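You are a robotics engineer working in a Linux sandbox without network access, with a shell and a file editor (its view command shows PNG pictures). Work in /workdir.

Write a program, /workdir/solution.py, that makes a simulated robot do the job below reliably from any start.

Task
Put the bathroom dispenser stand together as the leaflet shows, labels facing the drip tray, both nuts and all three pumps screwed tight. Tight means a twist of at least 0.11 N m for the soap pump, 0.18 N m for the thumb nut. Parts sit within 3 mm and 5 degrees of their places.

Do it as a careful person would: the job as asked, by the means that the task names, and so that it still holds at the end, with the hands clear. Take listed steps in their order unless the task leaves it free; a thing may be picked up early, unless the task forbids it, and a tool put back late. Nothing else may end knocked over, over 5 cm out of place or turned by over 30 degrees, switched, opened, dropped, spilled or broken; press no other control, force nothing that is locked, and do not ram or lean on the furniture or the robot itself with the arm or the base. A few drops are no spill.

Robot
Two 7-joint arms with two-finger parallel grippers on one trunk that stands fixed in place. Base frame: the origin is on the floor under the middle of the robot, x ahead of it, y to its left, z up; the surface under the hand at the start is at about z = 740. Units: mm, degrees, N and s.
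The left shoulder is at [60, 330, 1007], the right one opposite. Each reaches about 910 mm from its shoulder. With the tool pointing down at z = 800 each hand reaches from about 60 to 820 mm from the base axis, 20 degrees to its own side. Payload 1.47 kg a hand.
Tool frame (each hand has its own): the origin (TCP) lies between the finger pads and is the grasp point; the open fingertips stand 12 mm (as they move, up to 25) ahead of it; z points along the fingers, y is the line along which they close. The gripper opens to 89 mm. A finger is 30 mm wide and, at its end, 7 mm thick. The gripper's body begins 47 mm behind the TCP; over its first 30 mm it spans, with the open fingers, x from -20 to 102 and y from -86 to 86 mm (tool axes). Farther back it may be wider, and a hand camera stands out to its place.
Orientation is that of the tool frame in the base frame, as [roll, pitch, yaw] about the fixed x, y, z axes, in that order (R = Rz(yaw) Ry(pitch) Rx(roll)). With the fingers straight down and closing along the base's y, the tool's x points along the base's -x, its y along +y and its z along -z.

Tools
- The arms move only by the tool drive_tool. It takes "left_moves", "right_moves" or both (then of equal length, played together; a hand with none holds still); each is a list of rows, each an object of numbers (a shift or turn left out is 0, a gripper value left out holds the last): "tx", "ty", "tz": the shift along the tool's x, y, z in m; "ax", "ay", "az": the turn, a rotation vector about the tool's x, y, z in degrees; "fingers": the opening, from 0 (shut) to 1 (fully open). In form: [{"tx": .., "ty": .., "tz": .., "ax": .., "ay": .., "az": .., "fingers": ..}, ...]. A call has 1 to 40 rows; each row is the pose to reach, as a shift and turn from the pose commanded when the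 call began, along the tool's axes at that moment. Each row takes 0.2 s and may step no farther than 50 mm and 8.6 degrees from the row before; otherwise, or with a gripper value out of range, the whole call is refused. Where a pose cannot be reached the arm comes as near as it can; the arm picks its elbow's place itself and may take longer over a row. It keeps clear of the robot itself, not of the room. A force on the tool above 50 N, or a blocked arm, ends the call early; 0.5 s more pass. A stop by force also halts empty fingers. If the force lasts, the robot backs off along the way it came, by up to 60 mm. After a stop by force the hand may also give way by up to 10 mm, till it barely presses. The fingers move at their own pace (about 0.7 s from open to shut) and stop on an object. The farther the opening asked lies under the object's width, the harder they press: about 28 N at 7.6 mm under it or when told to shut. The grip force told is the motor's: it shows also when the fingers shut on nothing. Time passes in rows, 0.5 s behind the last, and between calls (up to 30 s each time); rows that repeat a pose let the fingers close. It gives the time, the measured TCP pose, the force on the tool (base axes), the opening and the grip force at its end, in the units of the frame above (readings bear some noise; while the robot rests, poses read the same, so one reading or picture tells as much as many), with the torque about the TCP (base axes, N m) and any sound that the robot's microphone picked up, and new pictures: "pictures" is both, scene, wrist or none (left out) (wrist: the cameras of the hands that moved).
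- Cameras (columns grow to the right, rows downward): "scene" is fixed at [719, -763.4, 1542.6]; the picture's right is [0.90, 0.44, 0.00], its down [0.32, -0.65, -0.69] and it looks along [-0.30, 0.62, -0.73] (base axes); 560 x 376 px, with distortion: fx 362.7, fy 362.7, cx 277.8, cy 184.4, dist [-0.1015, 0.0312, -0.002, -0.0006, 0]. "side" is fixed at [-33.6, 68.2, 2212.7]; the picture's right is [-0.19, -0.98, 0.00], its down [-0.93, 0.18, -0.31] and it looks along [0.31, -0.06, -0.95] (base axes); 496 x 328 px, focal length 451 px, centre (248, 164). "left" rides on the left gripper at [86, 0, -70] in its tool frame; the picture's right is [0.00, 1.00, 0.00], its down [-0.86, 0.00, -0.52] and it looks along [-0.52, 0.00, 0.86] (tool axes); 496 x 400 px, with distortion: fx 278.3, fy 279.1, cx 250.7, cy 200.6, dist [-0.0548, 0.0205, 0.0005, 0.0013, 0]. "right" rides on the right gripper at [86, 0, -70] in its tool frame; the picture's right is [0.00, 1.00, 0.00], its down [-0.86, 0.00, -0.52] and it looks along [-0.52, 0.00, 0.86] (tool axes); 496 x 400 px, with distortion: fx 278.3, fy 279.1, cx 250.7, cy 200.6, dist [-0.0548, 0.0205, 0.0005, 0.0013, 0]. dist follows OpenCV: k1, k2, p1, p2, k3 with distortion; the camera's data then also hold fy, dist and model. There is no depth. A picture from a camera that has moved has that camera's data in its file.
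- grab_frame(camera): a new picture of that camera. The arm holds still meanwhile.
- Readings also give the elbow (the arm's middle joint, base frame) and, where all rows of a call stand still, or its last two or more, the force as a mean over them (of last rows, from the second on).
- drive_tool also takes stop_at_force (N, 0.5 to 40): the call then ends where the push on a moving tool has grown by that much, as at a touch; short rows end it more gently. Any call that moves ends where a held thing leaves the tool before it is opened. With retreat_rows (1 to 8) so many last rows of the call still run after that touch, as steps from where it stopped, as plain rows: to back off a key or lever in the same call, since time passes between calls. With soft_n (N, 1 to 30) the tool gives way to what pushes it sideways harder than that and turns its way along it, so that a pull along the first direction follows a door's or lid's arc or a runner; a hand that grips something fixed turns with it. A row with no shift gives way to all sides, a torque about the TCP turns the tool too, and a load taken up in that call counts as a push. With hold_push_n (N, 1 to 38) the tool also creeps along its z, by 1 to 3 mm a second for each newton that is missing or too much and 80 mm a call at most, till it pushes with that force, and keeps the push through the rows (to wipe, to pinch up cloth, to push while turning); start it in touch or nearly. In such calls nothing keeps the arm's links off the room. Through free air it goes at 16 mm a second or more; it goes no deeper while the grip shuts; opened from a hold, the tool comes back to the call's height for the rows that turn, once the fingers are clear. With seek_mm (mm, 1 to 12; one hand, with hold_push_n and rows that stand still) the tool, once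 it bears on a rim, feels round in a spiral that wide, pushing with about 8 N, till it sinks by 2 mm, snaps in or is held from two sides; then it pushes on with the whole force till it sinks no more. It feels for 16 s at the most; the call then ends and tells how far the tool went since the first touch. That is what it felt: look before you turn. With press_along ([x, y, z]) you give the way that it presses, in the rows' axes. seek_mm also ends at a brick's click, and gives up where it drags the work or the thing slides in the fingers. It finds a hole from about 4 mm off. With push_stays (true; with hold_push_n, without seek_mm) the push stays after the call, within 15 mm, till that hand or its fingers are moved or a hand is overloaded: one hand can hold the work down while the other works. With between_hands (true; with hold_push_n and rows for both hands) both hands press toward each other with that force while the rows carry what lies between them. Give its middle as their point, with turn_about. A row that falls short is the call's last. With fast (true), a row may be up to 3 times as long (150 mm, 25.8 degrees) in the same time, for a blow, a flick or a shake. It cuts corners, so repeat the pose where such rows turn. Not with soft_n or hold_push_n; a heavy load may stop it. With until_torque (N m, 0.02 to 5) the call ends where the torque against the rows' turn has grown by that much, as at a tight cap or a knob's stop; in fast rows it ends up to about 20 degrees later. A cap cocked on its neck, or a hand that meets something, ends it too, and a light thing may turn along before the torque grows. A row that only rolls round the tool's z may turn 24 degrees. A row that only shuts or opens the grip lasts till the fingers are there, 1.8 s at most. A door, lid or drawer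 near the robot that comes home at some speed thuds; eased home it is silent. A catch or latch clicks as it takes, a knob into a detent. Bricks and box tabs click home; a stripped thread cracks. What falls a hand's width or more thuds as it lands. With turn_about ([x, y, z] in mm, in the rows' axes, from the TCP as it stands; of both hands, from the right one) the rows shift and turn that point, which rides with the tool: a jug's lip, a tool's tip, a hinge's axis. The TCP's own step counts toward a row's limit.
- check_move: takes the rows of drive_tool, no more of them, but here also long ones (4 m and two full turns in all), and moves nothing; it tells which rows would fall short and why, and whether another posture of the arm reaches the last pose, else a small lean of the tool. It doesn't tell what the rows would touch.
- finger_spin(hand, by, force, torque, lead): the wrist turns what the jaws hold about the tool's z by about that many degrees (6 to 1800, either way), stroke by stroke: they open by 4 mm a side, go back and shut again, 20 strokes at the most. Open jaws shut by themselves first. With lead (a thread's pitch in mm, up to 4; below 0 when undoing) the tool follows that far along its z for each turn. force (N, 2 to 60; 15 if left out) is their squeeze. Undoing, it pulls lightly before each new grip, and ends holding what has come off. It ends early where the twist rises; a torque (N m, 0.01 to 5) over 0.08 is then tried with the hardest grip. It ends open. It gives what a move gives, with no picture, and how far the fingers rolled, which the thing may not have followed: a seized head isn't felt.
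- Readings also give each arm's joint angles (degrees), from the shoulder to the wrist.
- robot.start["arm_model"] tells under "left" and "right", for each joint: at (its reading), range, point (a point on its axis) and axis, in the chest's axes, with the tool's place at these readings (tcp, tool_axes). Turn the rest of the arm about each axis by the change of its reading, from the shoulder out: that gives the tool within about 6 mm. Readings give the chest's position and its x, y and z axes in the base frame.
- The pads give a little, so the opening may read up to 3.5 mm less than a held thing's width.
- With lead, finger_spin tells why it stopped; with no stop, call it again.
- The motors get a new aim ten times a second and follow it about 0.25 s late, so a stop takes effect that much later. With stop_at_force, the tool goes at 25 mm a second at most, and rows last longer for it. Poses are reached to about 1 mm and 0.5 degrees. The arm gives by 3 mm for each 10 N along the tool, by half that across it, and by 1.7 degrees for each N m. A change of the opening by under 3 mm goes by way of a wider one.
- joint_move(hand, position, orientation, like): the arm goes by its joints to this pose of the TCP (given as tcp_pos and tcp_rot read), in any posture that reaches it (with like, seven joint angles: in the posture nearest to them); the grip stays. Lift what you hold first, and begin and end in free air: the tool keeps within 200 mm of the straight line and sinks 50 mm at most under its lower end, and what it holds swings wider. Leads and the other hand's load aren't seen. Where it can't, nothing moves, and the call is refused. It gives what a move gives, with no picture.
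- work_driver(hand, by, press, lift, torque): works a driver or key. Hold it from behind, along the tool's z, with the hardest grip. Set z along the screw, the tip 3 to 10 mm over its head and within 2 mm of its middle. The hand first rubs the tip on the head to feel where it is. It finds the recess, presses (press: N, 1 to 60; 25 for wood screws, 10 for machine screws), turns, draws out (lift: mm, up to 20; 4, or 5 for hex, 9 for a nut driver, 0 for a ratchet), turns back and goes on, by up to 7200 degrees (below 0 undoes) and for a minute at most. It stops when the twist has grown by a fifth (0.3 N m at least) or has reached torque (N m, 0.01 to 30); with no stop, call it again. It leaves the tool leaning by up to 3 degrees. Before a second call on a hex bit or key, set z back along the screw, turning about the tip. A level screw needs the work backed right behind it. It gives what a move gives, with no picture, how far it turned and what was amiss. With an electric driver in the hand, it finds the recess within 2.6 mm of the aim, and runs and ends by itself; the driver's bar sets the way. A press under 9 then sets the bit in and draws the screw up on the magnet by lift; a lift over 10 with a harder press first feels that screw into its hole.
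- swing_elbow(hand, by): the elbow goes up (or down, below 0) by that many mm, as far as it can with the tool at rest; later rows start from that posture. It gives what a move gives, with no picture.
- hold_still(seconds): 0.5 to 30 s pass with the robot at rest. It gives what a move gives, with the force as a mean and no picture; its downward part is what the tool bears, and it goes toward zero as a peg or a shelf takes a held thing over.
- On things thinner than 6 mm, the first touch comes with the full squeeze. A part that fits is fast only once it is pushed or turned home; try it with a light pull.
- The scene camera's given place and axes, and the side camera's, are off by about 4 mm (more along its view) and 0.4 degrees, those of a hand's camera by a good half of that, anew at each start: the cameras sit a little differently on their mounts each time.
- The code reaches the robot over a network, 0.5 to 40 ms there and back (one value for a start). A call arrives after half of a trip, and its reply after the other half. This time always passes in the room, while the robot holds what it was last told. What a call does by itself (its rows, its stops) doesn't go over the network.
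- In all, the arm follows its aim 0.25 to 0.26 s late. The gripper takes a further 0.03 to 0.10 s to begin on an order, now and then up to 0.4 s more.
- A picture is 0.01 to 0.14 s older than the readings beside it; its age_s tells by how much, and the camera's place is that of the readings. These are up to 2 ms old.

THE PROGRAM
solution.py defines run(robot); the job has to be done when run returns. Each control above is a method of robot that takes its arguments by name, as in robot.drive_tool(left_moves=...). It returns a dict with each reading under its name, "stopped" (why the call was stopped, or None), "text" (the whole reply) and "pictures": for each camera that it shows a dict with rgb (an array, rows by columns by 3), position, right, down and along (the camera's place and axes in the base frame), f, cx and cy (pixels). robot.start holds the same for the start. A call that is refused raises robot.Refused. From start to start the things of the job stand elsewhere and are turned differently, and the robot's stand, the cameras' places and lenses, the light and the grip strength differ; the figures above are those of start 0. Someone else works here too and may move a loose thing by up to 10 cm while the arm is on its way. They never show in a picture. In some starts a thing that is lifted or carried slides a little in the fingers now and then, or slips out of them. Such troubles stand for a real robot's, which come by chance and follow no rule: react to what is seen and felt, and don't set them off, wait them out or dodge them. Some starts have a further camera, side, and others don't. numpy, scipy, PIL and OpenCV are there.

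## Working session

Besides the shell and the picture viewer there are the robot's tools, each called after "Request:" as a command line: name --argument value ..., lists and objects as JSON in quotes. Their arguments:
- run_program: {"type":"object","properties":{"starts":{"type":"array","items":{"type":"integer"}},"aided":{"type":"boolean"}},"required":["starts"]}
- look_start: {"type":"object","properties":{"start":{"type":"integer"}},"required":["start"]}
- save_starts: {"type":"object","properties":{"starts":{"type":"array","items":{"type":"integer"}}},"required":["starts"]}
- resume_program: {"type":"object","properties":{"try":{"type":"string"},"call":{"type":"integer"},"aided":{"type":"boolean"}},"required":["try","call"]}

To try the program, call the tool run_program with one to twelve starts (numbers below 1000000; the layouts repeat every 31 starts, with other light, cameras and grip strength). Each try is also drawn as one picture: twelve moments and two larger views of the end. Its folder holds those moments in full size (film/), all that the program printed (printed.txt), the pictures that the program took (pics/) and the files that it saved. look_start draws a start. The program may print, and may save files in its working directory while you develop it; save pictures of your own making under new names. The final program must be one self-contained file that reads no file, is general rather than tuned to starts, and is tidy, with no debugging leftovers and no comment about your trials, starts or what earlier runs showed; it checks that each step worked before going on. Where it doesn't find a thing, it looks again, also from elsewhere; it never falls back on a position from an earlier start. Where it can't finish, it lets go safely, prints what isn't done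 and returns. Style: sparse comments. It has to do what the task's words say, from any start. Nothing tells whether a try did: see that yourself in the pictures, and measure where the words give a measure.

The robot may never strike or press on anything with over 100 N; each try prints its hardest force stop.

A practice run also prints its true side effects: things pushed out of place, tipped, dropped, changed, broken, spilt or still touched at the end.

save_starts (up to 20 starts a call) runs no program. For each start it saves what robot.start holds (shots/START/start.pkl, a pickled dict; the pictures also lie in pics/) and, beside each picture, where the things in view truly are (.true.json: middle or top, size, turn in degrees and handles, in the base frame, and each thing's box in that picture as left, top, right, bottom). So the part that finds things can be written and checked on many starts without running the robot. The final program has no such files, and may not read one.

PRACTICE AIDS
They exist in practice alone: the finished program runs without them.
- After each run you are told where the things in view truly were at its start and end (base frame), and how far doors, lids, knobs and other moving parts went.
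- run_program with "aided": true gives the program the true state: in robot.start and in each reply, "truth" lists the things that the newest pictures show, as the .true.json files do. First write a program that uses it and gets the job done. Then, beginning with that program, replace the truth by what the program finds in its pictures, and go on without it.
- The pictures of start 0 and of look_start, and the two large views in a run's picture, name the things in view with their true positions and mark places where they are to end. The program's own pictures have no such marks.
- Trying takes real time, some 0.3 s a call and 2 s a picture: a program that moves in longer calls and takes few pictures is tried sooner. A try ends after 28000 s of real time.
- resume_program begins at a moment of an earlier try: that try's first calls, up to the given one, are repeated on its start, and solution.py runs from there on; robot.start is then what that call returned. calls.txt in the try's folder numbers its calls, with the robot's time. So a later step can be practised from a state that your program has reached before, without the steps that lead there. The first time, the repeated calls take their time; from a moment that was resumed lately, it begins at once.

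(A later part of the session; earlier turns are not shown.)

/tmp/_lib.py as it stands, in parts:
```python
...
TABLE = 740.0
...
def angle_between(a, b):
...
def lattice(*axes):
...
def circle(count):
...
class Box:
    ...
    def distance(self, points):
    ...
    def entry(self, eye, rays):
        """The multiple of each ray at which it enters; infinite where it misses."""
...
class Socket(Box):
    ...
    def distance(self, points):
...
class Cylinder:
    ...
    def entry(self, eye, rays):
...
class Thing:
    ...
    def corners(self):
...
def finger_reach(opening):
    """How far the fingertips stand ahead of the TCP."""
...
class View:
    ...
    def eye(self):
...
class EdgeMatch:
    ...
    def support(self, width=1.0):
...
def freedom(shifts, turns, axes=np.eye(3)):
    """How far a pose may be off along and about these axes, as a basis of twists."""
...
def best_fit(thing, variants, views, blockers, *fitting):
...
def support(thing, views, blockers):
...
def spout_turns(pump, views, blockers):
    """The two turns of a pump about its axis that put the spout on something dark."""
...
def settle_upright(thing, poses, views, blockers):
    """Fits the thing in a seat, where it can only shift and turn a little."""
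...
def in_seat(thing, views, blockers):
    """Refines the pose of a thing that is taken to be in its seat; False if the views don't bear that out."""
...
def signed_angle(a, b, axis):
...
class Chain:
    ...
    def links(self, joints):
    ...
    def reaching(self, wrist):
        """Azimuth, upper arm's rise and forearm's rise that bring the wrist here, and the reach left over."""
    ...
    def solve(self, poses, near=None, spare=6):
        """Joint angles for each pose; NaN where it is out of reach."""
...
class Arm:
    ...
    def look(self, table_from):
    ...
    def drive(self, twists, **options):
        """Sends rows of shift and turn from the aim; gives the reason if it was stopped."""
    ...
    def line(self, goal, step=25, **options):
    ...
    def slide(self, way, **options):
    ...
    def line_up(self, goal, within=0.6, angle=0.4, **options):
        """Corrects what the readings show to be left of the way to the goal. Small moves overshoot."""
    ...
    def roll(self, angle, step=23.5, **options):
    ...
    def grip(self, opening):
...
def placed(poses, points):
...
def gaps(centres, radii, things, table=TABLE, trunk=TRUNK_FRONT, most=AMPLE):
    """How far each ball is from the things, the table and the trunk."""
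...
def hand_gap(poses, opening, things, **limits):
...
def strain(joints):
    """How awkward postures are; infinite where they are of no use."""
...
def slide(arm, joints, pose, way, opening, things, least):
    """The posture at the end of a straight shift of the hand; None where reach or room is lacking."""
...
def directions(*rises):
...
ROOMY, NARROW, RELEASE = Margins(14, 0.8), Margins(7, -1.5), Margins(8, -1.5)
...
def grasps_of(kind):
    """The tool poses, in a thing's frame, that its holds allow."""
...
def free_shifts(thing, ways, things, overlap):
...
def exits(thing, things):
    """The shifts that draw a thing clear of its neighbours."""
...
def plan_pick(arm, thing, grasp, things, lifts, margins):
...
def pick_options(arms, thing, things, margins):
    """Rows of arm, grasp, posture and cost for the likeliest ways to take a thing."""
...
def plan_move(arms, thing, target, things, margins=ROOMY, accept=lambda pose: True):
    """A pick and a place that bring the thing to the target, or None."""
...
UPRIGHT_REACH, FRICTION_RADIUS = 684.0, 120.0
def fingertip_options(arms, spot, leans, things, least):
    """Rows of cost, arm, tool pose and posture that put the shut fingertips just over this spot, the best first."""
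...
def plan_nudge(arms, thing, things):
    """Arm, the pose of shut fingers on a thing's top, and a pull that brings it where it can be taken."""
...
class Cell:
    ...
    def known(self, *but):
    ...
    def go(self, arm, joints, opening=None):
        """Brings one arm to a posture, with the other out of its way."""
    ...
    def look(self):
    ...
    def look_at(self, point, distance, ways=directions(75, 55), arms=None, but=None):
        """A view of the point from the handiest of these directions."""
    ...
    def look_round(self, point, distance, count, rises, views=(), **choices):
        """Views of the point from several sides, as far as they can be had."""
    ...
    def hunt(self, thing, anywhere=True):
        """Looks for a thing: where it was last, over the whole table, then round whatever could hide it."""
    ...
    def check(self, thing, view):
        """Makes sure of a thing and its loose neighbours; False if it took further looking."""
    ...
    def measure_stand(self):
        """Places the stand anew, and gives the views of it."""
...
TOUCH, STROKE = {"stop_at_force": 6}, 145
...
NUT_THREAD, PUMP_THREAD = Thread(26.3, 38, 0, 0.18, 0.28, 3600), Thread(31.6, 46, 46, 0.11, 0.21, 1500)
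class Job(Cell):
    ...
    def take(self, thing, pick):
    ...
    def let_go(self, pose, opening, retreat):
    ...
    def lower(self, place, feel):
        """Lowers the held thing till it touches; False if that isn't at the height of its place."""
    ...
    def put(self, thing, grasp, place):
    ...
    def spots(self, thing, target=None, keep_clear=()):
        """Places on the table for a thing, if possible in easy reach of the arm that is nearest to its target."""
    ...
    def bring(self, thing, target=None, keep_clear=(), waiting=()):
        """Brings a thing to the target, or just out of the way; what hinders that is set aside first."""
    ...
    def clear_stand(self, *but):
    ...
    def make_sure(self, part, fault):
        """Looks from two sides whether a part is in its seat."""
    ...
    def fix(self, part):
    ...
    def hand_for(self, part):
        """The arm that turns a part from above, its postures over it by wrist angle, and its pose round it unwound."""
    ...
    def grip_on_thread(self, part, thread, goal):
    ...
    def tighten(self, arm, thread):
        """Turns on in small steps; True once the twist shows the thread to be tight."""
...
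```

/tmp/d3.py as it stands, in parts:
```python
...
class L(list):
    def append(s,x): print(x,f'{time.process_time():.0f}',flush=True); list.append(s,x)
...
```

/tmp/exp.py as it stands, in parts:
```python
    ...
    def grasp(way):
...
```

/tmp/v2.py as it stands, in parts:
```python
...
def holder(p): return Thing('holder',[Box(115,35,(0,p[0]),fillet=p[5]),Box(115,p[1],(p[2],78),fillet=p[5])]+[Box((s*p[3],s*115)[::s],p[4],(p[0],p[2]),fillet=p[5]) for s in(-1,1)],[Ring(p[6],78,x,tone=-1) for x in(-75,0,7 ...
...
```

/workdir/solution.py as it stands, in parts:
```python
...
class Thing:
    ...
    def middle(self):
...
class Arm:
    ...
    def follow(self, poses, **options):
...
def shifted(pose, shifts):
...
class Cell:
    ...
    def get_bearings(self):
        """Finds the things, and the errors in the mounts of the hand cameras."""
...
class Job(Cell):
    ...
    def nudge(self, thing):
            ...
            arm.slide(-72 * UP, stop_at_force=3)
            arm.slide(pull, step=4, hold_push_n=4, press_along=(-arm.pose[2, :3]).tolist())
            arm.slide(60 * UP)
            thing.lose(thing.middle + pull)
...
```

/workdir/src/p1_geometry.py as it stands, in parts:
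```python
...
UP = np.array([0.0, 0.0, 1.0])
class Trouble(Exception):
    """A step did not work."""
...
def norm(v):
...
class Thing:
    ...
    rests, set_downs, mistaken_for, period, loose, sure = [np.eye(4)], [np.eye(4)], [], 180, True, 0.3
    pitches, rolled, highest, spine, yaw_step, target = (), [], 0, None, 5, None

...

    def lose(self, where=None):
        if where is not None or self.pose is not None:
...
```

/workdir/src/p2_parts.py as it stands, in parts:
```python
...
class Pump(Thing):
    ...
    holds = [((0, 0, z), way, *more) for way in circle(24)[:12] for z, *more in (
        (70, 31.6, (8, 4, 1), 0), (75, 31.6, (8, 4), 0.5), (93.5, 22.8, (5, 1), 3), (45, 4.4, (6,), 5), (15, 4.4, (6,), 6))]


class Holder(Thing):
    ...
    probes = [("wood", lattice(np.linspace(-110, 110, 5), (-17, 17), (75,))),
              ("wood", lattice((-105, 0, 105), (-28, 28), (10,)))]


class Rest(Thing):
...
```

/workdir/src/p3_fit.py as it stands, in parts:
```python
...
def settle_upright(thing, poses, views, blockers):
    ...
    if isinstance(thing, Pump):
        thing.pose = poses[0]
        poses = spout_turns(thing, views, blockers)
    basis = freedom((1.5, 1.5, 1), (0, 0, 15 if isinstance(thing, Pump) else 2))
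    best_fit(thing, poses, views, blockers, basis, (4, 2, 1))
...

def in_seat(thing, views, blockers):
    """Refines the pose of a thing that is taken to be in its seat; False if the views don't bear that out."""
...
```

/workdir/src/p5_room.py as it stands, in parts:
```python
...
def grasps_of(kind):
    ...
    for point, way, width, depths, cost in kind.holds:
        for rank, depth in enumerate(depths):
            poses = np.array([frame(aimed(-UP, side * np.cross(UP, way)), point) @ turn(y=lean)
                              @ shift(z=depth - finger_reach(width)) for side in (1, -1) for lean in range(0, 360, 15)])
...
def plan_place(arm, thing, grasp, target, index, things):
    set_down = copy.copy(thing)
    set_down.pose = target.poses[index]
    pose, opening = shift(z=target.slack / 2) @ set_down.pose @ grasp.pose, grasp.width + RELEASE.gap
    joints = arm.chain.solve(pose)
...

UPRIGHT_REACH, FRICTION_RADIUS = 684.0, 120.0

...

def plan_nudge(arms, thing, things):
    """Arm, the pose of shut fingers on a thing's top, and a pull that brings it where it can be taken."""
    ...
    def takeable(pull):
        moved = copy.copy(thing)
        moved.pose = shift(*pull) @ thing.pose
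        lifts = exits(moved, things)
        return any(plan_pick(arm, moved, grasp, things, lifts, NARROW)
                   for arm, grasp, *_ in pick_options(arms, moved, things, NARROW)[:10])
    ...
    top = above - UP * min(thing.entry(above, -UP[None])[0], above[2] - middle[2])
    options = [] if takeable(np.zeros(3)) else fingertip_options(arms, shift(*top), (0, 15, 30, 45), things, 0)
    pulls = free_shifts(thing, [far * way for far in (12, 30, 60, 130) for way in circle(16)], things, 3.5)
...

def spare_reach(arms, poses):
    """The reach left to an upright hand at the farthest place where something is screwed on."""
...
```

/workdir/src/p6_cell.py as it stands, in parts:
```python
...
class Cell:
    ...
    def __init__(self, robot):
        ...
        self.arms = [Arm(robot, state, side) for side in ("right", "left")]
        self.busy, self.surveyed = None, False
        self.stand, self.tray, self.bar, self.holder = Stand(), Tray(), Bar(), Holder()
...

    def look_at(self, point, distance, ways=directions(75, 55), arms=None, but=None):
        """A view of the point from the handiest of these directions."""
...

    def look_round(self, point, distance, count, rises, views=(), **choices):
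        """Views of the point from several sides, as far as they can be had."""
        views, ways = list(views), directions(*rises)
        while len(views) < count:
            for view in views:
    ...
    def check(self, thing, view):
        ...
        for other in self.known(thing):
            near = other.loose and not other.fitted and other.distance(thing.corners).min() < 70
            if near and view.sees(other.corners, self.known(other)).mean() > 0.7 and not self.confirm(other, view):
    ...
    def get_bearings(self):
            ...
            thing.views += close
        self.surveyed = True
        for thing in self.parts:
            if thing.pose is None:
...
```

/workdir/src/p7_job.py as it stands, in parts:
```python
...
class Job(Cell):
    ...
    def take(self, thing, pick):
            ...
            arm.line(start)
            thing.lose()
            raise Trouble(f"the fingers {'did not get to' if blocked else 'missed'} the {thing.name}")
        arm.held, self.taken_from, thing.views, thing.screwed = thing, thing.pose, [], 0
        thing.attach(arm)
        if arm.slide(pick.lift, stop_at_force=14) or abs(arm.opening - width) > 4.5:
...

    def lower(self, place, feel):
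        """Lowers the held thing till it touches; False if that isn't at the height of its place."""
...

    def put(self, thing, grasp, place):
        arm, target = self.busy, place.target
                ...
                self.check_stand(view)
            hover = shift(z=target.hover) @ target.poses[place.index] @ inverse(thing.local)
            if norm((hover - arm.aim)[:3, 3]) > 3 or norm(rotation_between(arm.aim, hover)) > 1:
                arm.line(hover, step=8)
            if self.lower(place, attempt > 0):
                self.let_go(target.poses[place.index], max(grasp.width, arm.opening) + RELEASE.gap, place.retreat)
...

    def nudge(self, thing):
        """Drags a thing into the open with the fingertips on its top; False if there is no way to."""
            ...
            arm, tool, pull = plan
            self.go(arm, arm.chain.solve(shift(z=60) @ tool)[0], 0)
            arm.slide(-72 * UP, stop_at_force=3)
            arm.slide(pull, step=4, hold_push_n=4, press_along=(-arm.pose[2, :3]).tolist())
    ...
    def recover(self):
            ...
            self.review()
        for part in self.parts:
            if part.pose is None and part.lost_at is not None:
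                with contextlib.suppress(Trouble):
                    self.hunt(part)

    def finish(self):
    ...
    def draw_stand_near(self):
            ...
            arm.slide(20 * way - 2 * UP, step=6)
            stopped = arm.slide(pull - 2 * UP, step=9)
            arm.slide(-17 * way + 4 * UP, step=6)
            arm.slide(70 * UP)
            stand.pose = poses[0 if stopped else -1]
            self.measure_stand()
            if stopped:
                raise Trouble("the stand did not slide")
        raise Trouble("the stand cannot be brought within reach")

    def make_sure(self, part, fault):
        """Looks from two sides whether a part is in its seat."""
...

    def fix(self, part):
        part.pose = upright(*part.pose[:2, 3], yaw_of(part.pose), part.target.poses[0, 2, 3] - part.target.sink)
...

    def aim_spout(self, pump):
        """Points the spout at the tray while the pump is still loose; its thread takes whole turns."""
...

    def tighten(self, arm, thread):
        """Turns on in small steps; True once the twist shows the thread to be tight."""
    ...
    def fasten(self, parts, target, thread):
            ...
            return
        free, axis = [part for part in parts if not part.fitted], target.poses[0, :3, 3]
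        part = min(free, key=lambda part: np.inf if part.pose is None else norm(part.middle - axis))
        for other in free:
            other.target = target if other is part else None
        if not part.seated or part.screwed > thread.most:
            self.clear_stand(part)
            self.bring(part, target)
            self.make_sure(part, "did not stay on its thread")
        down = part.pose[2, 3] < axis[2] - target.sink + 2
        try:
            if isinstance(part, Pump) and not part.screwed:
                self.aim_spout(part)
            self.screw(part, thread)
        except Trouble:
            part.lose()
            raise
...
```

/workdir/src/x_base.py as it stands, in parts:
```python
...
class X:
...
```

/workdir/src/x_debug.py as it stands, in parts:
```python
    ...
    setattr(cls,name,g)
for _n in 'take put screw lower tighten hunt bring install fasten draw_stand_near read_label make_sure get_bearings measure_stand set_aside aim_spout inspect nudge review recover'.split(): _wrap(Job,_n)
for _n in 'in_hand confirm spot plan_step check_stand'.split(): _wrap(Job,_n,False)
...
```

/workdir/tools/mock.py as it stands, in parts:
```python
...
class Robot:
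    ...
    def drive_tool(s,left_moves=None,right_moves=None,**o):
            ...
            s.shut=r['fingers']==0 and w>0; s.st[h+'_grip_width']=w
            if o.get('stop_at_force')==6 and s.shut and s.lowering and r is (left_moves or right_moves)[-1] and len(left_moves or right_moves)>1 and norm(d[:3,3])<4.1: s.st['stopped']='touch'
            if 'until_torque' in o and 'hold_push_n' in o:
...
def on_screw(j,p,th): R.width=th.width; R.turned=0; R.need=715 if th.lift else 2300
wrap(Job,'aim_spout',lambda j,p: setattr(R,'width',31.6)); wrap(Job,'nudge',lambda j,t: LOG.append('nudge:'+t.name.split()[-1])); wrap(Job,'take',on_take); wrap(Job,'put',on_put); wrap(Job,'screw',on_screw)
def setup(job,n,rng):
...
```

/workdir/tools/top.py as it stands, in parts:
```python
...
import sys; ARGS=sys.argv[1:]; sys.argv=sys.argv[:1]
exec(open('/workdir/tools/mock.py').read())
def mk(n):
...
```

```bash
cd /workdir; export OMP_NUM_THREADS=1 OPENBLAS_NUM_THREADS=1; cp -r src old/src_029a; cat tools/ed.py; cat > /tmp/e1.py <<'E'
exec(open('/workdir/tools/ed.py').read())
between(p7,'    def lower(self, place, feel):','    def put(self','''    def lower(self, goal, gates, slack, feel):
        """Lowers the hand till what it holds touches; False if that isn't at the height of the goal."""
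        arm = self.busy
        for height in gates:
            gate = shift(z=height) @ goal
            touched = arm.line(gate, **TOUCH) or arm.line_up(gate, **TOUCH)
            if touched:
                break
        else:
            touched = arm.slide(((goal - arm.pose)[2, 3] - 7) * UP, step=4, **TOUCH)
        if feel and (arm.pose - goal)[2, 3] > slack:
            arm.drive([np.zeros(6)] * 2, hold_push_n=9, seek_mm=4, press_along=(-arm.pose[2, :3]).tolist())
        return bool(touched) and (arm.pose - goal)[2, 3] < slack

''')
sub(p7,'''            hover = shift(z=target.hover) @ target.poses[place.index] @ inverse(thing.local)
''','''            goal = target.poses[place.index] @ inverse(thing.local)
            hover = shift(z=target.hover) @ goal
''')
sub(p7,'''            if self.lower(place, attempt > 0):''','''            if self.lower(goal, target.gates, target.slack, attempt > 0) or target.base is None:''')
between(p7,'    def make_sure(self','    def fix(self','''    def make_sure(self, part, fault, views=()):
        """Looks from two sides whether a part is in its seat."""
        part.views = self.look_round(part.middle, 220, 2, directions(55, 40), views or [self.look()], but=part)
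        if not in_seat(part, part.views, self.known()):
            part.lose()
            raise Trouble(f"the {part.name} {fault}")

''')
between(p7,'    def aim_spout(self','    def tighten(self','''    def turn_loose(self, pump, angle):
        """Lifts a pump off the start of its thread, and sets it on again, turned by up to this angle."""
        arm, posture, centre = self.hand_for(pump)
        spout = signed_angle(centre[:3, 0], pump.pose[:3, 1], -UP)
        starts = [start for start in spout + np.array([-180, 0, 180]) if 60 - STROKE < start < STROKE]
        start = min(starts, key=lambda start: abs(start + angle))
        end = np.clip(start + angle, -STROKE, STROKE)
        self.go(arm, posture(start), PUMP_THREAD.opening)
        self.grip_on_thread(pump, PUMP_THREAD, centre @ turn(z=start))
        for wound in (start - 25, start - 50, start - 75):
            arm.line(shift(z=5) @ centre @ turn(z=wound + 25))
            arm.roll(-25, step=9)
            if not arm.slide(8 * UP, step=4, **TOUCH):
                arm.roll(end - wound)
                break
        else:
            end = wound
        self.lower(centre @ turn(z=end), (10,), 2.5, True)
        pump.pose = pump.pose @ turn(z=start - end)
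        arm.grip(PUMP_THREAD.opening)
        arm.slide(60 * UP)

    def aim_spout(self, pump):
        """Points the spout at the tray before the pump is screwed on, for its thread takes whole turns."""
        for attempt in range(6):
            ways = directions(75, 55)
            behind = ways[unit(ways[:, :2]) @ pump.pose[:2, 1] > -0.45]
            views = self.look_round(apply(pump.pose, 85 * UP), 190, 2, behind, but=pump)
            self.make_sure(pump, "did not stay on its thread", views)
            off = signed_angle(pump.pose[:3, 1], self.stand.pose[:3, 1], -UP)
            if abs(off) < 2.5 + 0.5 * attempt:
                return
            self.turn_loose(pump, off)
        raise Trouble("the spout cannot be pointed at the tray")

''')
between(p7,'        free, axis = [part for part in parts if not part.fitted]','        try:\n            if isinstance(part, Pump)','''        free, axis = [part for part in parts if not part.fitted], target.poses[0, :3, 3]
        part = min(free, key=lambda part: (part.pose is None, part.hard_to_take, part.pose is None or norm(part.middle - axis)))
        for other in free:
            other.target = target if other is part else None
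        if not part.seated or part.screwed > thread.most:
            self.clear_stand(part)
            self.bring(part, target)
        down = part.pose[2, 3] < axis[2] - target.sink + 2
''')
sub(p7,'''            if isinstance(part, Pump) and not part.screwed:
                self.aim_spout(part)
''','''            if isinstance(part, Pump) and not part.screwed:
                self.aim_spout(part)
            elif not part.screwed:
                self.make_sure(part, "did not stay on its thread")
''')
sub(p7,'''        thing.lose()
        raise Trouble(f"the {thing.name} cannot be taken")''','''        thing.lose()
        thing.hard_to_take = True
        raise Trouble(f"the {thing.name} cannot be taken")''')
sub(p7,'''        arm.held, self.taken_from, thing.views, thing.screwed = thing, thing.pose, [], 0
''','''        arm.held, self.taken_from = thing, thing.pose
        thing.views, thing.screwed, thing.hard_to_take = [], 0, False
''')
sub(p1,'''pitches, rolled, highest, spine, yaw_step, target = (), [], 0, None, 5, None''','''pitches, rolled, highest, spine, yaw_step, target, hard_to_take = (), [], 0, None, 5, None, False''')
sub(p7,'''            stopped = arm.slide(pull - 2 * UP, step=9)
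            arm.slide(-17 * way + 4 * UP, step=6)
            arm.slide(70 * UP)
            stand.pose = poses[0 if stopped else -1]
            self.measure_stand()
            if stopped:
                raise Trouble("the stand did not slide")
''','''            arm.slide(pull - 2 * UP, step=9)
            done = np.clip(((arm.pose - tool)[:3, 3] @ way - 10) / norm(pull), 0, 1)
            arm.slide(-17 * way + 4 * UP, step=6)
            arm.slide(70 * UP)
            stand.pose = blend(poses[0], poses[-1], done)
            self.measure_stand()
            if done < 0.3:
                raise Trouble("the stand did not slide")
''')
sub(p7,'''arm.chain.solve(shift(z=60) @ tool)[0], 0)
            arm.slide(-72 * UP, stop_at_force=3)''','''arm.chain.solve(shift(z=65) @ tool)[0], 0)
            arm.slide(-72 * UP, stop_at_force=3)''')
sub(p5,'''fingertip_options(arms, shift(*top), (0, 15, 30, 45), things, 0)''','''fingertip_options(arms, shift(*top - 5 * UP), range(0, 50, 10), things, 0)''')
sub(p6,'''    def look_round(self, point, distance, count, rises, views=(), **choices):
        """Views of the point from several sides, as far as they can be had."""
        views, ways = list(views), directions(*rises)
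''','''    def look_round(self, point, distance, count, ways, views=(), **choices):
        """Views of the point from several of these directions, as far as they can be had."""
        views = list(views)
''')
sub(p6,'def look_at(self, point, distance, ways=directions(75, 55), arms=None','def look_at(self, point, distance, ways, arms=None')
import re
s=open(p6).read(); s=re.sub(r'(look_round\([^\n]*, [34], )\((\d+, \d+)\)',r'\1directions(\2)',s); open(p6,'w').write(s)
sub(p3,'''        thing.pose = poses[0]
        poses = spout_turns(thing, views, blockers)
''','''        thing.pose = poses[0]
        poses = poses + spout_turns(thing, views, blockers)
''')
sub(p2,'''        (70, 31.6, (8, 4, 1), 0), (75, 31.6, (8, 4), 0.5), (93.5, 22.8, (5, 1), 3), (45, 4.4, (6,), 5), (15, 4.4, (6,), 6))]
''','''        (70, 31.6, (8, 4, 1), 0), (75, 31.6, (8, 4), 0.5), (93.5, 22.8, (5, 1), 3), (45, 4.4, (6,), 5), (15, 4.4, (6,), 6))]
    holds += [((0, 0, 81.2), UP, 38, (-4.5,), 6)]
''')
sub(p5,'''            poses = np.array([frame(aimed(-UP, side * np.cross(UP, way)), point) @ turn(y=lean)''','''            poses = np.array([frame(aimed(across, side * np.cross(way, across)), point) @ turn(y=lean)''')
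sub(p5,'''        for rank, depth in enumerate(depths):
''','''        across = -UP if way[2] == 0 else np.eye(3)[0]
        for rank, depth in enumerate(depths):
''')
E
python3 /tmp/e1.py; grep -n "look_round\|look_at" src/p*.py | cut -c1-190; grep -n "def aimed" -A8 src/p1_geometry.py; grep -n "def blend" -A6 src/p1_geometry.py; grep -n "settle_upright" src/p*.py
```

```text
def sub(path, old, new, count=1):
    path='/workdir/'+path if not path.startswith('/') else path
    s=open(path).read()
    assert old in s, (path, old[:70])
    open(path,'w').write(s.replace(old,new,count))
def between(path, a, b, new):
    path='/workdir/'+path
    s=open(path).read(); i=s.index(a); j=s.index(b,i) if b else len(s)
    open(path,'w').write(s[:i]+new+s[j:])
p1,p2,p3,p4,p5,p6,p7=['src/'+n+'.py' for n in 'p1_geometry p2_parts p3_fit p4_arm p5_room p6_cell p7_job'.split()]
src/p6_cell.py:74:    def look_at(self, point, distance, ways, arms=None, but=None):
src/p6_cell.py:95:    def look_round(self, point, distance, count, ways, views=(), **choices):
src/p6_cell.py:101:            view = self.look_at(point, distance, ways, **choices)
src/p6_cell.py:132:            views = self.look_round(point, distance, 4, directions(75, 55))
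src/p6_cell.py:152:                views = self.look_round(spot, 260, 4, directions(60, 45), but=cover)
src/p6_cell.py:199:            before, views = stand.pose, self.look_round(stand.middle - 35 * UP, 250, 4, directions(70, 50), but=stand)
src/p6_cell.py:212:            view = self.look_at(bottle.middle, 230, ways[np.max(ways @ faces.T, 1) > 0.45], but=bottle)
src/p6_cell.py:240:                 for view in self.look_round(self.stand.middle - 35 * UP, 240, 3, directions(70, 50), arms=[arm], but=self.stand)]
src/p7_job.py:294:        part.views = self.look_round(part.middle, 220, 2, directions(55, 40), views or [self.look()], but=part)
src/p7_job.py:365:            views = self.look_round(apply(pump.pose, 85 * UP), 190, 2, behind, but=pump)
89:def aimed(z, x):
90-    """Axes with this z, and with x as near to the given one as can be."""
91-    z = unit(z)
92-    y = unit(np.cross(z, x))
93-    return np.c_[np.cross(y, z), y, z]
94-
95-
96-def lattice(*axes):
97-    return np.array(list(itertools.product(*axes)), float)
85:def blend(a, b, part):
86-    return nudged(a, part * np.r_[b[:3, 3] - a[:3, 3], rotation_between(a, b)])
87-
88-
89-def aimed(z, x):
90-    """Axes with this z, and with x as near to the given one as can be."""
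91-    z = unit(z)
src/p3_fit.py:328:def settle_upright(thing, poses, views, blockers):
src/p3_fit.py:340:    height, score = thing.pose[2, 3], settle_upright(thing, [thing.pose], views, blockers)
src/p3_fit.py:383:            settle_upright(thing, [shift(z=-depth) @ seat], views, known)
```

```bash
cd /workdir; export OMP_NUM_THREADS=1 OPENBLAS_NUM_THREADS=1; cat > /tmp/e2.py <<'E'
exec(open('/workdir/tools/ed.py').read())
sub(p7,'''        for wound in (start - 25, start - 50, start - 75):
            arm.line(shift(z=5) @ centre @ turn(z=wound + 25))
''','''        for wound, pull in ((start - 25, 5), (start - 50, 2), (start - 75, 2)):
            arm.slide(pull * UP)
''')
between(p3,'def settle_upright','def in_seat','''def settle_upright(thing, views, blockers):
    """Fits the thing in a seat, where it can only shift and turn a little."""
    spouted = isinstance(thing, Pump)
    poses = [thing.pose] + (spout_turns(thing, views, blockers) if spouted else [])
    best_fit(thing, poses, views, blockers, freedom((1.5, 1.5, 1), (0, 0, 15 if spouted else 2)), (4, 2, 1))
    return support(thing, views, blockers)


''')
sub(p3,'settle_upright(thing, [thing.pose], views, blockers)','settle_upright(thing, views, blockers)')
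sub(p3,'''            settle_upright(thing, [shift(z=-depth) @ seat], views, known)
''','''            thing.pose = shift(z=-depth) @ seat
            settle_upright(thing, views, known)
''')
E
python3 /tmp/e2.py; cat > /tmp/t12.py <<'E'
import sys; sys.argv=sys.argv[:1]
exec(open('/workdir/tools/top.py').read().split("if __name__")[0])
print(len(grasps_of(Pump)),sum(g.width==38 for g in grasps_of(Pump)))
j=mk(12); R=Robot(); LS=looks('028_start105'); 
for n in (398,556):
    L=LS[min(k for k in LS if k>=n)]
    for t,p in zip(j.things,L['poses']): t.pose=p[1]
    p=max(j.pumps,key=lambda p:-1e9 if p.pose is None else p.pose[0,3]); P=p.pose; print(n,p.middle)
    for d in [(0,0,0),(4,0,0),(-4,0,0),(8,0,0),(-10,0,0),(-20,0,0),(0,20,0),(0,-20,0),(0,50,0)]:
        p.pose=shift(*d)@P; out=[]
        for m in (ROOMY,NARROW):
            t0=time.time(); mv=plan_move(j.arms,p,j.spots(p),j.known(p),m)
            out.append(None if mv is None else f"w{mv[0].grasp.width} lean{angle_between(-(p.pose@mv[0].grasp.pose)[:3,2],UP):.0f} q3 {mv[0].arm.chain.solve(p.pose@mv[0].grasp.pose)[0,3]:.0f}")
        nd=plan_nudge(j.arms,p,j.known(p)) if out[-1] is None else ''
        print(d,out,nd and (angle_between(-nd[1][:3,2],UP).round(),nd[2]))
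E
timeout 500 python3 /tmp/t12.py
```

```text
2963 48
398 [ 874.9  -208.19  757.9 ]
(0, 0, 0) [None, None] (np.float64(30.0), array([ -0., -60.,   0.]))
(4, 0, 0) [None, None] (np.float64(30.0), array([ 0., 60.,  0.]))
(-4, 0, 0) [None, None] (np.float64(30.0), array([ -0., -60.,   0.]))
(8, 0, 0) [None, None] (np.float64(30.0), array([  -0., -130.,    0.]))
(-10, 0, 0) [None, None] (np.float64(30.0), array([  0., 130.,   0.]))
(-20, 0, 0) [None, None] (np.float64(30.0), array([  0., 130.,   0.]))
(0, 20, 0) [None, None] (np.float64(30.0), array([ 0., 60.,  0.]))
(0, -20, 0) [None, None] (np.float64(30.0), array([ -0., -60.,   0.]))
(0, 50, 0) [None, None] (np.float64(30.0), array([ 4.59, 11.09,  0.  ]))
556 [ 738.29 -346.74  758.87]
(0, 0, 0) ['w4.4 lean16 q3 71', 'w31.6 lean16 q3 80'] 
(4, 0, 0) ['w4.4 lean12 q3 82', 'w31.6 lean16 q3 78'] 
(-4, 0, 0) ['w31.6 lean16 q3 81', 'w31.6 lean16 q3 81'] 
(8, 0, 0) ['w4.4 lean12 q3 80', 'w4.4 lean12 q3 80'] 
(-10, 0, 0) ['w31.6 lean12 q3 93', 'w31.6 lean12 q3 93'] 
(-20, 0, 0) ['w31.6 lean12 q3 96', 'w31.6 lean12 q3 96'] 
(0, 20, 0) ['w22.8 lean18 q3 80', 'w31.6 lean30 q3 89'] 
(0, -20, 0) ['w31.6 lean12 q3 90', 'w31.6 lean12 q3 90'] 
(0, 50, 0) ['w31.6 lean12 q3 88', 'w31.6 lean12 q3 88'] 
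```

```bash
cd /workdir; export OMP_NUM_THREADS=1 OPENBLAS_NUM_THREADS=1; cat > /tmp/t12b.py <<'E'
import sys; sys.argv=sys.argv[:1]
exec(open('/workdir/tools/top.py').read().split("if __name__")[0])
j=mk(12); LS=looks('028_start105'); L=LS[min(k for k in LS if k>=398)]
for t,p in zip(j.things,L['poses']): t.pose=p[1]
p=max(j.pumps,key=lambda p:-1e9 if p.pose is None else p.pose[0,3]); print(p.pose, apply(p.pose,[[0,0,0],[0,0,70],[0,0,100],[0,-34,96]])); arm=j.arms[0]; K=j.known(p)
print(arm.chain.shoulder, j.holder.corners[8:16])
G=grasps_of(Pump); P=p.pose@np.array([g.pose for g in G]); rows=[]
for g,T in zip(G,P):
    if T[2,2]<-.3:
        q=arm.chain.solve(T,spare=0)[0]
        if np.isfinite(q[0]):
            sp=arm.chain.reaching(placed(arm.chain.links(q[None])[:,5],arm.chain.points[5:6])[0,0])[3]
            rows.append((hand_gap(T,g.width+7,K,table=0),hand_gap(T,g.width+7,[]),g.width,g.pose[:3,3],angle_between(-T[:3,2],UP),sp,strain(q),T[2,0]))
for r in sorted([r for r in rows if r[1]>-1.5],key=lambda r:-r[0])[:20]: print(*[np.round(x,1) for x in r])
c=apply(p.pose,[0,0,81.2]); rad=unit((c-arm.chain.shoulder)*[1,1,0])
for lean in range(10,50,5):
  for dz in (4.5,):
    z=-np.cos(np.radians(lean))*UP+np.sin(np.radians(lean))*rad; T=frame(aimed(z,UP),c-z*(dz+finger_reach(38)))
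    q=arm.chain.solve(T,spare=0)[0]; sp=np.nan if np.isnan(q[0]) else arm.chain.reaching(placed(arm.chain.links(q[None])[:,5],arm.chain.points[5:6])[0,0])[3]
    print(lean,T[:3,3],q.round(),round(sp,1),hand_gap(T,45,K).round(1))
E
timeout 500 python3 /tmp/t12b.py
```

```text
[[   0.34   -0.92    0.18  857.61]
 [  -0.16   -0.24   -0.96 -162.1 ]
 [   0.93    0.3    -0.23  772.07]
 [   0.      0.      0.      1.  ]] [[ 857.61 -162.1   772.07]
 [ 869.88 -229.15  756.16]
 [ 875.14 -257.89  749.34]
 [ 905.87 -245.92  740.19]]
[  60. -330. 1007.] [[ 827.66 -293.93  802.  ]
 [ 827.66 -293.93  818.  ]
 [ 785.13 -305.21  802.  ]
 [ 785.13 -305.21  818.  ]
 [ 768.71  -71.61  802.  ]
 [ 768.71  -71.61  818.  ]
 [ 726.18  -82.89  802.  ]
 [ 726.18  -82.89  818.  ]]
-15.0 6.6 38 [20.2 20.2 81.2] 30.1 17.1 0.6 0.4
-21.2 18.7 4.4 [12.7 12.7 10.2] 26.5 18.4 0.6 0.0
-21.2 18.7 4.4 [12.7 12.7 10.2] 26.5 18.4 0.6 -0.0
-21.3 6.6 38 [20.2 20.2 81.2] 30.1 17.2 1.4 -0.4
-22.1 16.1 4.4 [11.4 11.4  5.7] 30.3 3.1 1.0 -0.2
-22.1 16.1 4.4 [11.4 11.4  5.7] 30.3 3.1 1.0 0.2
-22.8 11.9 4.4 [12.7 12.7 40.2] 26.5 18.3 0.6 0.0
-22.8 -0.3 31.6 [11.4 19.7 63.9] 41.0 56.6 1.5 0.0
-22.8 11.9 4.4 [12.7 12.7 40.2] 26.5 18.3 0.6 -0.0
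-23.9 -1.0 31.6 [11.3 11.3 65.7] 26.5 16.1 0.7 0.0
-23.9 -1.0 31.6 [11.3 11.3 65.7] 26.5 16.1 0.7 -0.0
-24.0 16.2 4.4 [13.1 13.1 15. ] 30.1 19.8 0.5 -0.2
-24.0 16.2 4.4 [13.1 13.1 15. ] 30.1 19.9 0.5 0.2
-24.0 5.2 31.6 [16.1 16.1 63.9] 26.5 19.7 0.5 0.0
-24.0 5.2 31.6 [16.1 16.1 63.9] 26.5 19.7 0.5 -0.0
-24.2 -0.3 31.6 [11.4 19.7 63.9] 41.0 56.6 1.5 -0.0
-24.3 8.7 4.4 [ 8.  13.9 35.7] 42.5 34.9 0.3 -0.2
-24.4 13.9 4.4 [12.7 12.7 19.8] 39.0 8.6 0.9 0.4
-24.4 10.2 4.4 [ 9.  15.5 40.2] 41.0 53.5 1.3 -0.0
-24.5 13.5 4.4 [ 6.6 11.4  1.9] 47.9 6.0 1.7 0.3
10 [ 866.91 -240.43  781.76] [nan nan nan nan nan nan nan] nan 13.1
15 [ 864.49 -240.7   781.22] [nan nan nan nan nan nan nan] nan 6.0
20 [ 862.12 -240.96  780.47] [nan nan nan nan nan nan nan] nan -1.0
25 [ 859.83 -241.22  779.52] [ 6. 69. -0. 49.  0. 37. -0.] 16.2 -7.7
30 [ 857.64 -241.46  778.37] [ 6. 65. -0. 60.  0. 25. -0.] 33.2 -13.0
35 [ 855.55 -241.69  777.03] [ 6. 63. -0. 67.  0. 15. -0.] 47.9 -18.0
40 [ 853.58 -241.91  775.51] [ 6. 62. -0. 73.  0.  6. -0.] 60.0 -23.4
45 [ 851.75 -242.11  773.82] [ 6. 62. -0. 77.  0. -3. -0.] 69.4 -24.9
```

```bash
cd /workdir; export OMP_NUM_THREADS=1 OPENBLAS_NUM_THREADS=1; cat tools/bs.sh tools/bd.sh src/x_stress.py; cat > /tmp/e3.py <<'E'
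exec(open('/workdir/tools/ed.py').read())
sub(p7,'''            arm.slide(pull, step=4, hold_push_n=4, press_along=(-arm.pose[2, :3]).tolist())
''','''            parts = np.r_[np.zeros(6), np.linspace(0, 1, int(norm(pull) / 4) + 2)]
            arm.follow(shifted(arm.aim, np.outer(parts, pull)), hold_push_n=5, press_along=(-arm.pose[2, :3]).tolist())
''')
E
python3 /tmp/e3.py
cat > /tmp/lab.py <<'E'

def _assemble(self):
    if not self.surveyed: self.get_bearings()
    if _D['t']>520: return
    p=max([p for p in self.pumps if p.pose is not None],key=lambda p:p.pose[0,3])
    if p.middle[0]>800: self.bring(p)
    print('done',p.middle)
Job.assemble=_assemble
_nd=Job.nudge
def _n2(self,t):
    _D['k']=_D.get('k',0)+1
    if _D['k']>4: raise SystemError
    return _nd(self,t)
Job.nudge=_n2
E
tools/bd.sh; cat /tmp/lab.py >> solution.py; python3 -c "import ast;ast.parse(open('solution.py').read())"
```

```text
#!/bin/bash
# bs.sh STOP_AT CAP tray bottle bar nut pump
cd /workdir; (cat src/p[0-9]*.py src/x_debug.py; echo "STOP_AT,CAP,DROP='$1',$2,dict(Tray=$3,Bottle=$4,Bar=$5,Nut=$6,Pump=$7)"; cat src/x_stress.py) > solution.py; python3 -m py_compile solution.py
#!/bin/bash
cd /workdir; cat src/p[0-9]*.py src/x_debug.py > solution.py; python3 -m py_compile solution.py

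# ================================================================ stress: lets things fall
_S={'left':None,'rng':None,'count':collections.Counter()}
_take=Job.take
def _t(self,thing,pick):
    if _S['rng'] is None: _S['rng']=np.random.default_rng(int(abs(self.stand.pose[0,3])*1000))
    _S['left']=None; _take(self,thing,pick); r=_S['rng']
    if _S['count'][id(thing)]<2 and r.random()<DROP[type(thing).__name__]/(1+_S['count'][id(thing)]): _S['left']=r.uniform(0.5,11)
Job.take=_t
_send=Arm.send
def _s(self,twists,**o):
    if self.held and _S['left'] is not None and self.asked==0 and 'hold_push_n' not in o:
        tw=np.array(twists,float); dur=max(.2*len(tw),norm(tw[-1,:3])/25*('stop_at_force' in o))
        if _S['left']<dur:
            k=int(_S['left']/dur*len(tw)); _S['left']=None; _S['count'][id(self.held)]+=1
            rows=[dict(zip(("tx","ty","tz","ax","ay","az"),(t/np.repeat([1000,1],3)).tolist()),fingers=0 if i<k else (self.opening+9)/OPEN) for i,t in enumerate(tw[:k+4])]
            self.call('drive_tool',**{f'{self.side}_moves':rows},**o); _log('DROP',self.held.name,self.pose[:3,3],f'{k}/{len(tw)}')
            _send(self,[np.zeros(6)]); return 'left'
        _S['left']-=dur+.6
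    return _send(self,twists,**o)
Arm.send=_s
class _Enough(BaseException): pass
_fasten=Job.fasten
def _f(self,parts,target,thread):
    if STOP_AT=='nut' or STOP_AT=='pump' and thread.lift: raise _Enough
    _fasten(self,parts,target,thread)
Job.fasten=_f
_inst=Job.install
def _is(self,part):
    if STOP_AT==part.name: raise _Enough
    _inst(self,part)
Job.install=_is
_rec=Job.recover
def _r(self):
    if _D['t']>CAP: print('CAP'); raise _Enough
    _rec(self)
Job.recover=_r
_run2=run
def run(robot):
    try: _run2(robot)
    except _Enough: _D['job'].finish(); print(' '.join(_D['sum']),f"t{_D['t']:.0f}")
```

Request:
run_program --starts '[12,43]' --aided true

```text
start 12: the program ran to its end; ended at 264 s after 93 calls; force stops 0; side effects: none; picture: runs/029_start12/film.png
truly, at the start (base frame, mm): dispenser stand middle [691.0, 92.0, 803.0], turned -31.0 degrees; shampoo bottle middle [795.0, 267.0, 798.0], turned 162.0 degrees; conditioner bottle middle [638.0, 443.0, 798.0], turned -82.0 degrees; body wash bottle middle [614.0, 299.0, 798.0], turned -136.0 degrees; lock bar middle [726.0, 429.0, 757.0], turned -92.0 degrees; drip tray middle [616.0, -201.0, 748.0], turned 71.0 degrees; soap pump middle [677.0, -321.0, 771.0], turned 65.0 degrees; soap pump middle [738.0, -348.0, 758.0], turned -155.0 degrees; soap pump middle [875.0, -208.0, 758.0], turned -23.0 degrees; thumb nut middle [463.0, 55.0, 749.0], turned -55.0 degrees; thumb nut middle [653.0, -69.0, 749.0], turned -7.0 degrees
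truly, at the end (base frame, mm): dispenser stand middle [691.0, 92.0, 803.0], turned -31.0 degrees; shampoo bottle middle [795.0, 267.0, 798.0], turned 162.0 degrees; conditioner bottle middle [638.0, 443.0, 798.0], turned -82.0 degrees; body wash bottle middle [614.0, 299.0, 798.0], turned -136.0 degrees; lock bar middle [726.0, 429.0, 757.0], turned -92.0 degrees; drip tray middle [616.0, -201.0, 748.0], turned 71.0 degrees; soap pump middle [677.0, -321.0, 771.0], turned 65.0 degrees; soap pump middle [738.0, -348.0, 758.0], turned -155.0 degrees; soap pump middle [895.0, -249.0, 758.0], turned -21.0 degrees; thumb nut middle [463.0, 55.0, 749.0], turned -55.0 degrees; thumb nut middle [653.0, -69.0, 749.0], turned -7.0 degrees; pump holder middle [778.0, -218.0, 779.0], turned -78.0 degrees
Traceback (most recent call last):
  File "solution.py", line 2328, in _assemble
    if p.middle[0]>800: self.bring(p)
                        ~~~~~~~~~~^^^
  File "solution.py", line 2287, in g
    try: r=f(self,*a,**k)
           ~^^^^^^^^^^^^^
  File "solution.py", line 1966, in bring
    elif not self.nudge(thing):
             ~~~~~~~~~~^^^^^^^
  File "solution.py", line 2334, in _n2
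    if _D['k']>4: raise SystemError
                  ^^^^^^^^^^^^^^^^^
SystemError
g0:85 t264 cpu106

start 43: the program ran to its end; ended at 335 s after 140 calls; force stops 0; side effects: none; picture: runs/029_start43/film.png
truly, at the start (base frame, mm): dispenser stand middle [691.0, 92.0, 803.0], turned -31.0 degrees; shampoo bottle middle [795.0, 267.0, 798.0], turned 162.0 degrees; conditioner bottle middle [638.0, 443.0, 798.0], turned -82.0 degrees; body wash bottle middle [614.0, 299.0, 798.0], turned -136.0 degrees; lock bar middle [726.0, 429.0, 757.0], turned -92.0 degrees; drip tray middle [616.0, -201.0, 748.0], turned 71.0 degrees; soap pump middle [677.0, -321.0, 771.0], turned 65.0 degrees; soap pump middle [738.0, -348.0, 758.0], turned -155.0 degrees; soap pump middle [875.0, -208.0, 758.0], turned -23.0 degrees; thumb nut middle [463.0, 55.0, 749.0], turned -55.0 degrees; thumb nut middle [653.0, -69.0, 749.0], turned -7.0 degrees; pump holder middle [777.0, -188.0, 779.0], turned -75.0 degrees
truly, at the end (base frame, mm): dispenser stand middle [691.0, 92.0, 803.0], turned -31.0 degrees; shampoo bottle middle [795.0, 267.0, 798.0], turned 162.0 degrees; conditioner bottle middle [638.0, 443.0, 798.0], turned -82.0 degrees; body wash bottle middle [614.0, 299.0, 798.0], turned -136.0 degrees; lock bar middle [726.0, 429.0, 757.0], turned -92.0 degrees; drip tray middle [616.0, -201.0, 748.0], turned 71.0 degrees; soap pump middle [677.0, -321.0, 771.0], turned 65.0 degrees; soap pump middle [738.0, -348.0, 758.0], turned -155.0 degrees; soap pump middle [914.0, -242.0, 758.0], turned -40.0 degrees; thumb nut middle [463.0, 55.0, 749.0], turned -55.0 degrees; thumb nut middle [653.0, -69.0, 749.0], turned -7.0 degrees; pump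 holder middle [777.0, -178.0, 779.0], turned -75.0 degrees
Traceback (most recent call last):
  File "solution.py", line 2328, in _assemble
    if p.middle[0]>800: self.bring(p)
                        ~~~~~~~~~~^^^
  File "solution.py", line 2287, in g
    try: r=f(self,*a,**k)
           ~^^^^^^^^^^^^^
  File "solution.py", line 1966, in bring
    elif not self.nudge(thing):
             ~~~~~~~~~~^^^^^^^
  File "solution.py", line 2334, in _n2
    if _D['k']>4: raise SystemError
                  ^^^^^^^^^^^^^^^^^
SystemError
g0:84 t335 cpu121
```

```bash
cd /workdir; export OMP_NUM_THREADS=1 OPENBLAS_NUM_THREADS=1; cat > /tmp/e4.py <<'E'
exec(open('/workdir/tools/ed.py').read())
sub(p2,'''    holds += [((0, 0, 81.2), UP, 38, (-4.5,), 6)]
''','')
sub(p5,'''        across = -UP if way[2] == 0 else np.eye(3)[0]
''','')
sub(p5,'aimed(across, side * np.cross(way, across))','aimed(-UP, side * np.cross(UP, way))')
sub(p2,'''              ("wood", lattice((-105, 0, 105), (-28, 28), (10,)))]
''','''              ("wood", lattice((-105, 0, 105), (-28, 28), (10,)))]
    holds = [((x, 0, 70), (0, 1, 0), 44, (7,), abs(x) / 30) for x in (0, -35, 35)]
''')
sub(p1,'''    def lose(self''','''    def placed_at(self, pose):
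        twin = copy.copy(self)
        twin.pose = pose
        return twin

    def lose(self''')
sub(p5,'''    set_down = copy.copy(thing)
    set_down.pose = target.poses[index]
''','''    set_down = thing.placed_at(target.poses[index])
''')
sub(p7,'''            moved = copy.copy(thing)
            moved.pose = pose
            return plan_move(self.arms, moved, target, things) is not None
''','''            return plan_move(self.arms, thing.placed_at(pose), target, things) is not None
''')
between(p5,'def plan_nudge','def spare_reach','''def likeliest_pick(arms, thing, things, lifts, margins):
    options = pick_options(arms, thing, things, margins)[:10] if lifts else ()
    return next(filter(None, (plan_pick(arm, thing, grasp, things, lifts, margins) for arm, grasp, *_ in options)), None)


def can_take(arms, thing, things):
    return likeliest_pick(arms, thing, things, exits(thing, things), NARROW) is not None


def plan_shove(arms, cover, home, thing, things):
    """A pick whose lift slides the cover off the thing, to a place near its home."""
    def shoved(way):
        return cover.placed_at(shift(*way) @ cover.pose)

    ways = free_shifts(cover, home + LEEWAY * circle(16) - cover.middle, things + [thing], 0)
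    for way in sorted(ways, key=lambda way: -shoved(way).distance(thing.corners).mean())[:5]:
        if norm(way) > 10 and can_take(arms, thing, things + [shoved(way)]):
            pick = likeliest_pick(arms, cover, things + [thing], [way], ROOMY)
            if pick:
                return pick
    return None


def plan_nudge(arms, thing, things):
    """Arm, the pose of shut fingers on a thing's top, and a pull that brings it where it can be taken."""
    def room(pull):
        return gaps(skin[skin[:, 2] > thing.middle[2]] + pull, 0, things, table=0).mean() - norm(pull) / 30

    skin, middle = apply(thing.pose, thing.skin(6)), apply(thing.pose, thing.holds[0][0])
    above = np.r_[middle[:2], TABLE + 300]
    top = above - UP * min(thing.entry(above, -UP[None])[0], above[2] - middle[2])
    options = fingertip_options(arms, shift(*top - 5 * UP), range(0, 50, 10), things, 2)
    pulls = free_shifts(thing, [far * way for far in (12, 30, 60, 130) for way in circle(16)], things, 3.5)
    for pull in sorted(pulls, key=room, reverse=True) if options else ():
        if can_take(arms, thing.placed_at(shift(*pull) @ thing.pose), things):
            for _, arm, tool, joints in options:
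                if slide(arm, joints, tool, pull, 0, things, 2) is not None:
                    return arm, tool, pull
    return None


''')
sub(p5,'UPRIGHT_REACH, FRICTION_RADIUS = 684.0, 120.0','UPRIGHT_REACH, FRICTION_RADIUS, LEEWAY = 684.0, 120.0, 38.0')
sub(p7,'''    def nudge(self, thing):''','''    def shove_holder(self, thing):
        """Slides the pump holder a little way off a thing; False if that doesn't help."""
        holder = self.holder
        pick = holder.pose is not None and plan_shove(self.arms, holder, self.holder_home, thing, self.known(holder, thing))
        if pick:
            opening, goal = pick.grasp.width + pick.margins.gap, shift(*pick.lift) @ holder.pose
            self.go(pick.arm, pick.joints, opening)
            self.take(holder, pick)
            self.let_go(goal, opening, pick.approach)
            self.check(holder, self.look())
        return bool(pick)

    def nudge(self, thing):''')
sub(p7,'''            elif not self.nudge(thing):
                break
''','''            elif can_take(self.arms, thing, self.known(thing)) or not (self.shove_holder(thing) or self.nudge(thing)):
                break
''')
sub(p7,'''        for part in self.parts:
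            if part.pose is None and part.lost_at is not None:
                with contextlib.suppress(Trouble):
                    self.hunt(part)
''','''        for thing in (self.holder, *self.parts):
            if thing.pose is None and thing.lost_at is not None:
                with contextlib.suppress(Trouble):
                    self.hunt(thing)
''')
sub(p6,'''        self.surveyed = True
''','''        self.surveyed, self.holder_home = True, None if self.holder.pose is None else self.holder.middle
''')
sub(p6,'self.busy, self.surveyed = None, False','self.busy, self.surveyed, self.holder_home = None, False, None')
sub(p6,'''near = other.loose and not other.fitted and''','''near = (other.loose and not other.fitted or other is self.holder) and''')
sub('src/x_debug.py',"inspect nudge review","inspect nudge shove_holder review")
sub('tools/mock.py',"wrap(Job,'take',on_take)","wrap(Job,'take',on_take); wrap(Job,'turn_loose',lambda j,p,a: setattr(R,'width',31.6))")
E
python3 /tmp/e4.py; timeout 500 python3 tools/mock.py 12 19 28
```

```text
the spout cannot be pointed at the tray
   IK jump [ 12.   4.   0. 150. -56.  -6. 155.] [ 37.   6.   0. 158.  33. -18.  94.]
   IK jump [ 22.  -0.   0. 149.  27.   3.  76.] [ 12.   4.   0. 150. -56.  -6. 155.]
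the spout cannot be pointed at the tray
the spout cannot be pointed at the tray
12 cpu39 t1545 c807 p143 drag[-100,80]0l10x-67 drag[-60,-140]0l10x68 tray:r0 sham:l15 cond:l0 wash:l0 bar:l0 nut:l0 nut:r15* nut:r0 pump:r42>60 nudge:pump pump:r30w23*>35 pump:l27>75 pump:r29>75
the spout cannot be pointed at the tray
the spout cannot be pointed at the tray
the spout cannot be pointed at the tray
the spout cannot be pointed at the tray
Not in place: soap pump, soap pump
19 cpu37 t1643 c883 p154 drag[-100,20]1l20x66 wash:r0* drag[-100,20]0l20x66 drag[-20,60]0l10x67 tray:r0 sham:l0 cond:l0 wash:l0 nudge:bar bar:l0 nut:r0 pump:r4*>4 nut:r0* nut:l0 pump:r12>90 pump:r12>90
the spout cannot be pointed at the tray
the spout cannot be pointed at the tray
the spout cannot be pointed at the tray
28 cpu27 t1664 c903 p150 tray:r0 sham:l0 cond:l0 wash:l30 bar:l0 nudge:nut nut:l15* nut:l0 nut:r0 pump:r17>90 pump:l29>90 pump:r42>60
```

```bash
cd /workdir; export OMP_NUM_THREADS=1 OPENBLAS_NUM_THREADS=1; sed -i 's/and norm(d\[:3,3\])<4.1: s.st/and norm(d[:3,3])<4.1 and (prev@d)[2,3]<prev[2,3]: s.st/' tools/mock.py; cat > /tmp/t12.py <<'E'
import sys; sys.argv=sys.argv[:1]
exec(open('/workdir/tools/top.py').read().split("if __name__")[0])
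j=mk(12); R=Robot(); LS=looks('028_start105'); 
for n in (398,660):
    L=LS[min(k for k in LS if k>=n)]
    for t,p in zip(j.things,L['poses']): t.pose=p[1]
    if n>400: j.pumps[1].pose=P
    p=max(j.pumps,key=lambda p:-1e9 if p.pose is None else p.pose[0,3]); P=p.pose; print(n,p.middle)
    h=j.holder; things=j.known(h,p)
    ways=free_shifts(h,LEEWAY*circle(16),things+[p],0)
    for w in sorted(ways,key=lambda way:-h.placed_at(shift(*way)@h.pose).distance(p.corners).mean()):
        print(w,can_take(j.arms,p,things+[h.placed_at(shift(*w)@h.pose)]),likeliest_pick(j.arms,h,things+[p],[w],ROOMY) is not None,len(pick_options(j.arms,h,things+[p],ROOMY)))
E
timeout 500 python3 /tmp/t12.py
```

```text
398 [ 874.9  -208.19  757.9 ]
[-38.   0.   0.] True False 0
[-26.87 -26.87   0.  ] True False 0
[-35.11  14.54   0.  ] True False 0
[-14.54 -35.11   0.  ] False False 0
[-26.87  26.87   0.  ] False False 0
[ -0. -38.   0.] False False 0
[-14.54  35.11   0.  ] False False 0
[ 14.54 -35.11   0.  ] False False 0
[ 0. 38.  0.] False False 0
[ 26.87 -26.87   0.  ] False False 0
[14.54 35.11  0.  ] False False 0
660 [ 874.9  -208.19  757.9 ]
[-38.   0.   0.] True False 0
[-26.87 -26.87   0.  ] True False 0
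[-35.11  14.54   0.  ] True False 0
[-14.54 -35.11   0.  ] False False 0
[-26.87  26.87   0.  ] False False 0
[ -0. -38.   0.] False False 0
[-14.54  35.11   0.  ] False False 0
[ 14.54 -35.11   0.  ] False False 0
[ 0. 38.  0.] False False 0
[ 26.87 -26.87   0.  ] False False 0
[14.54 35.11  0.  ] False False 0
```

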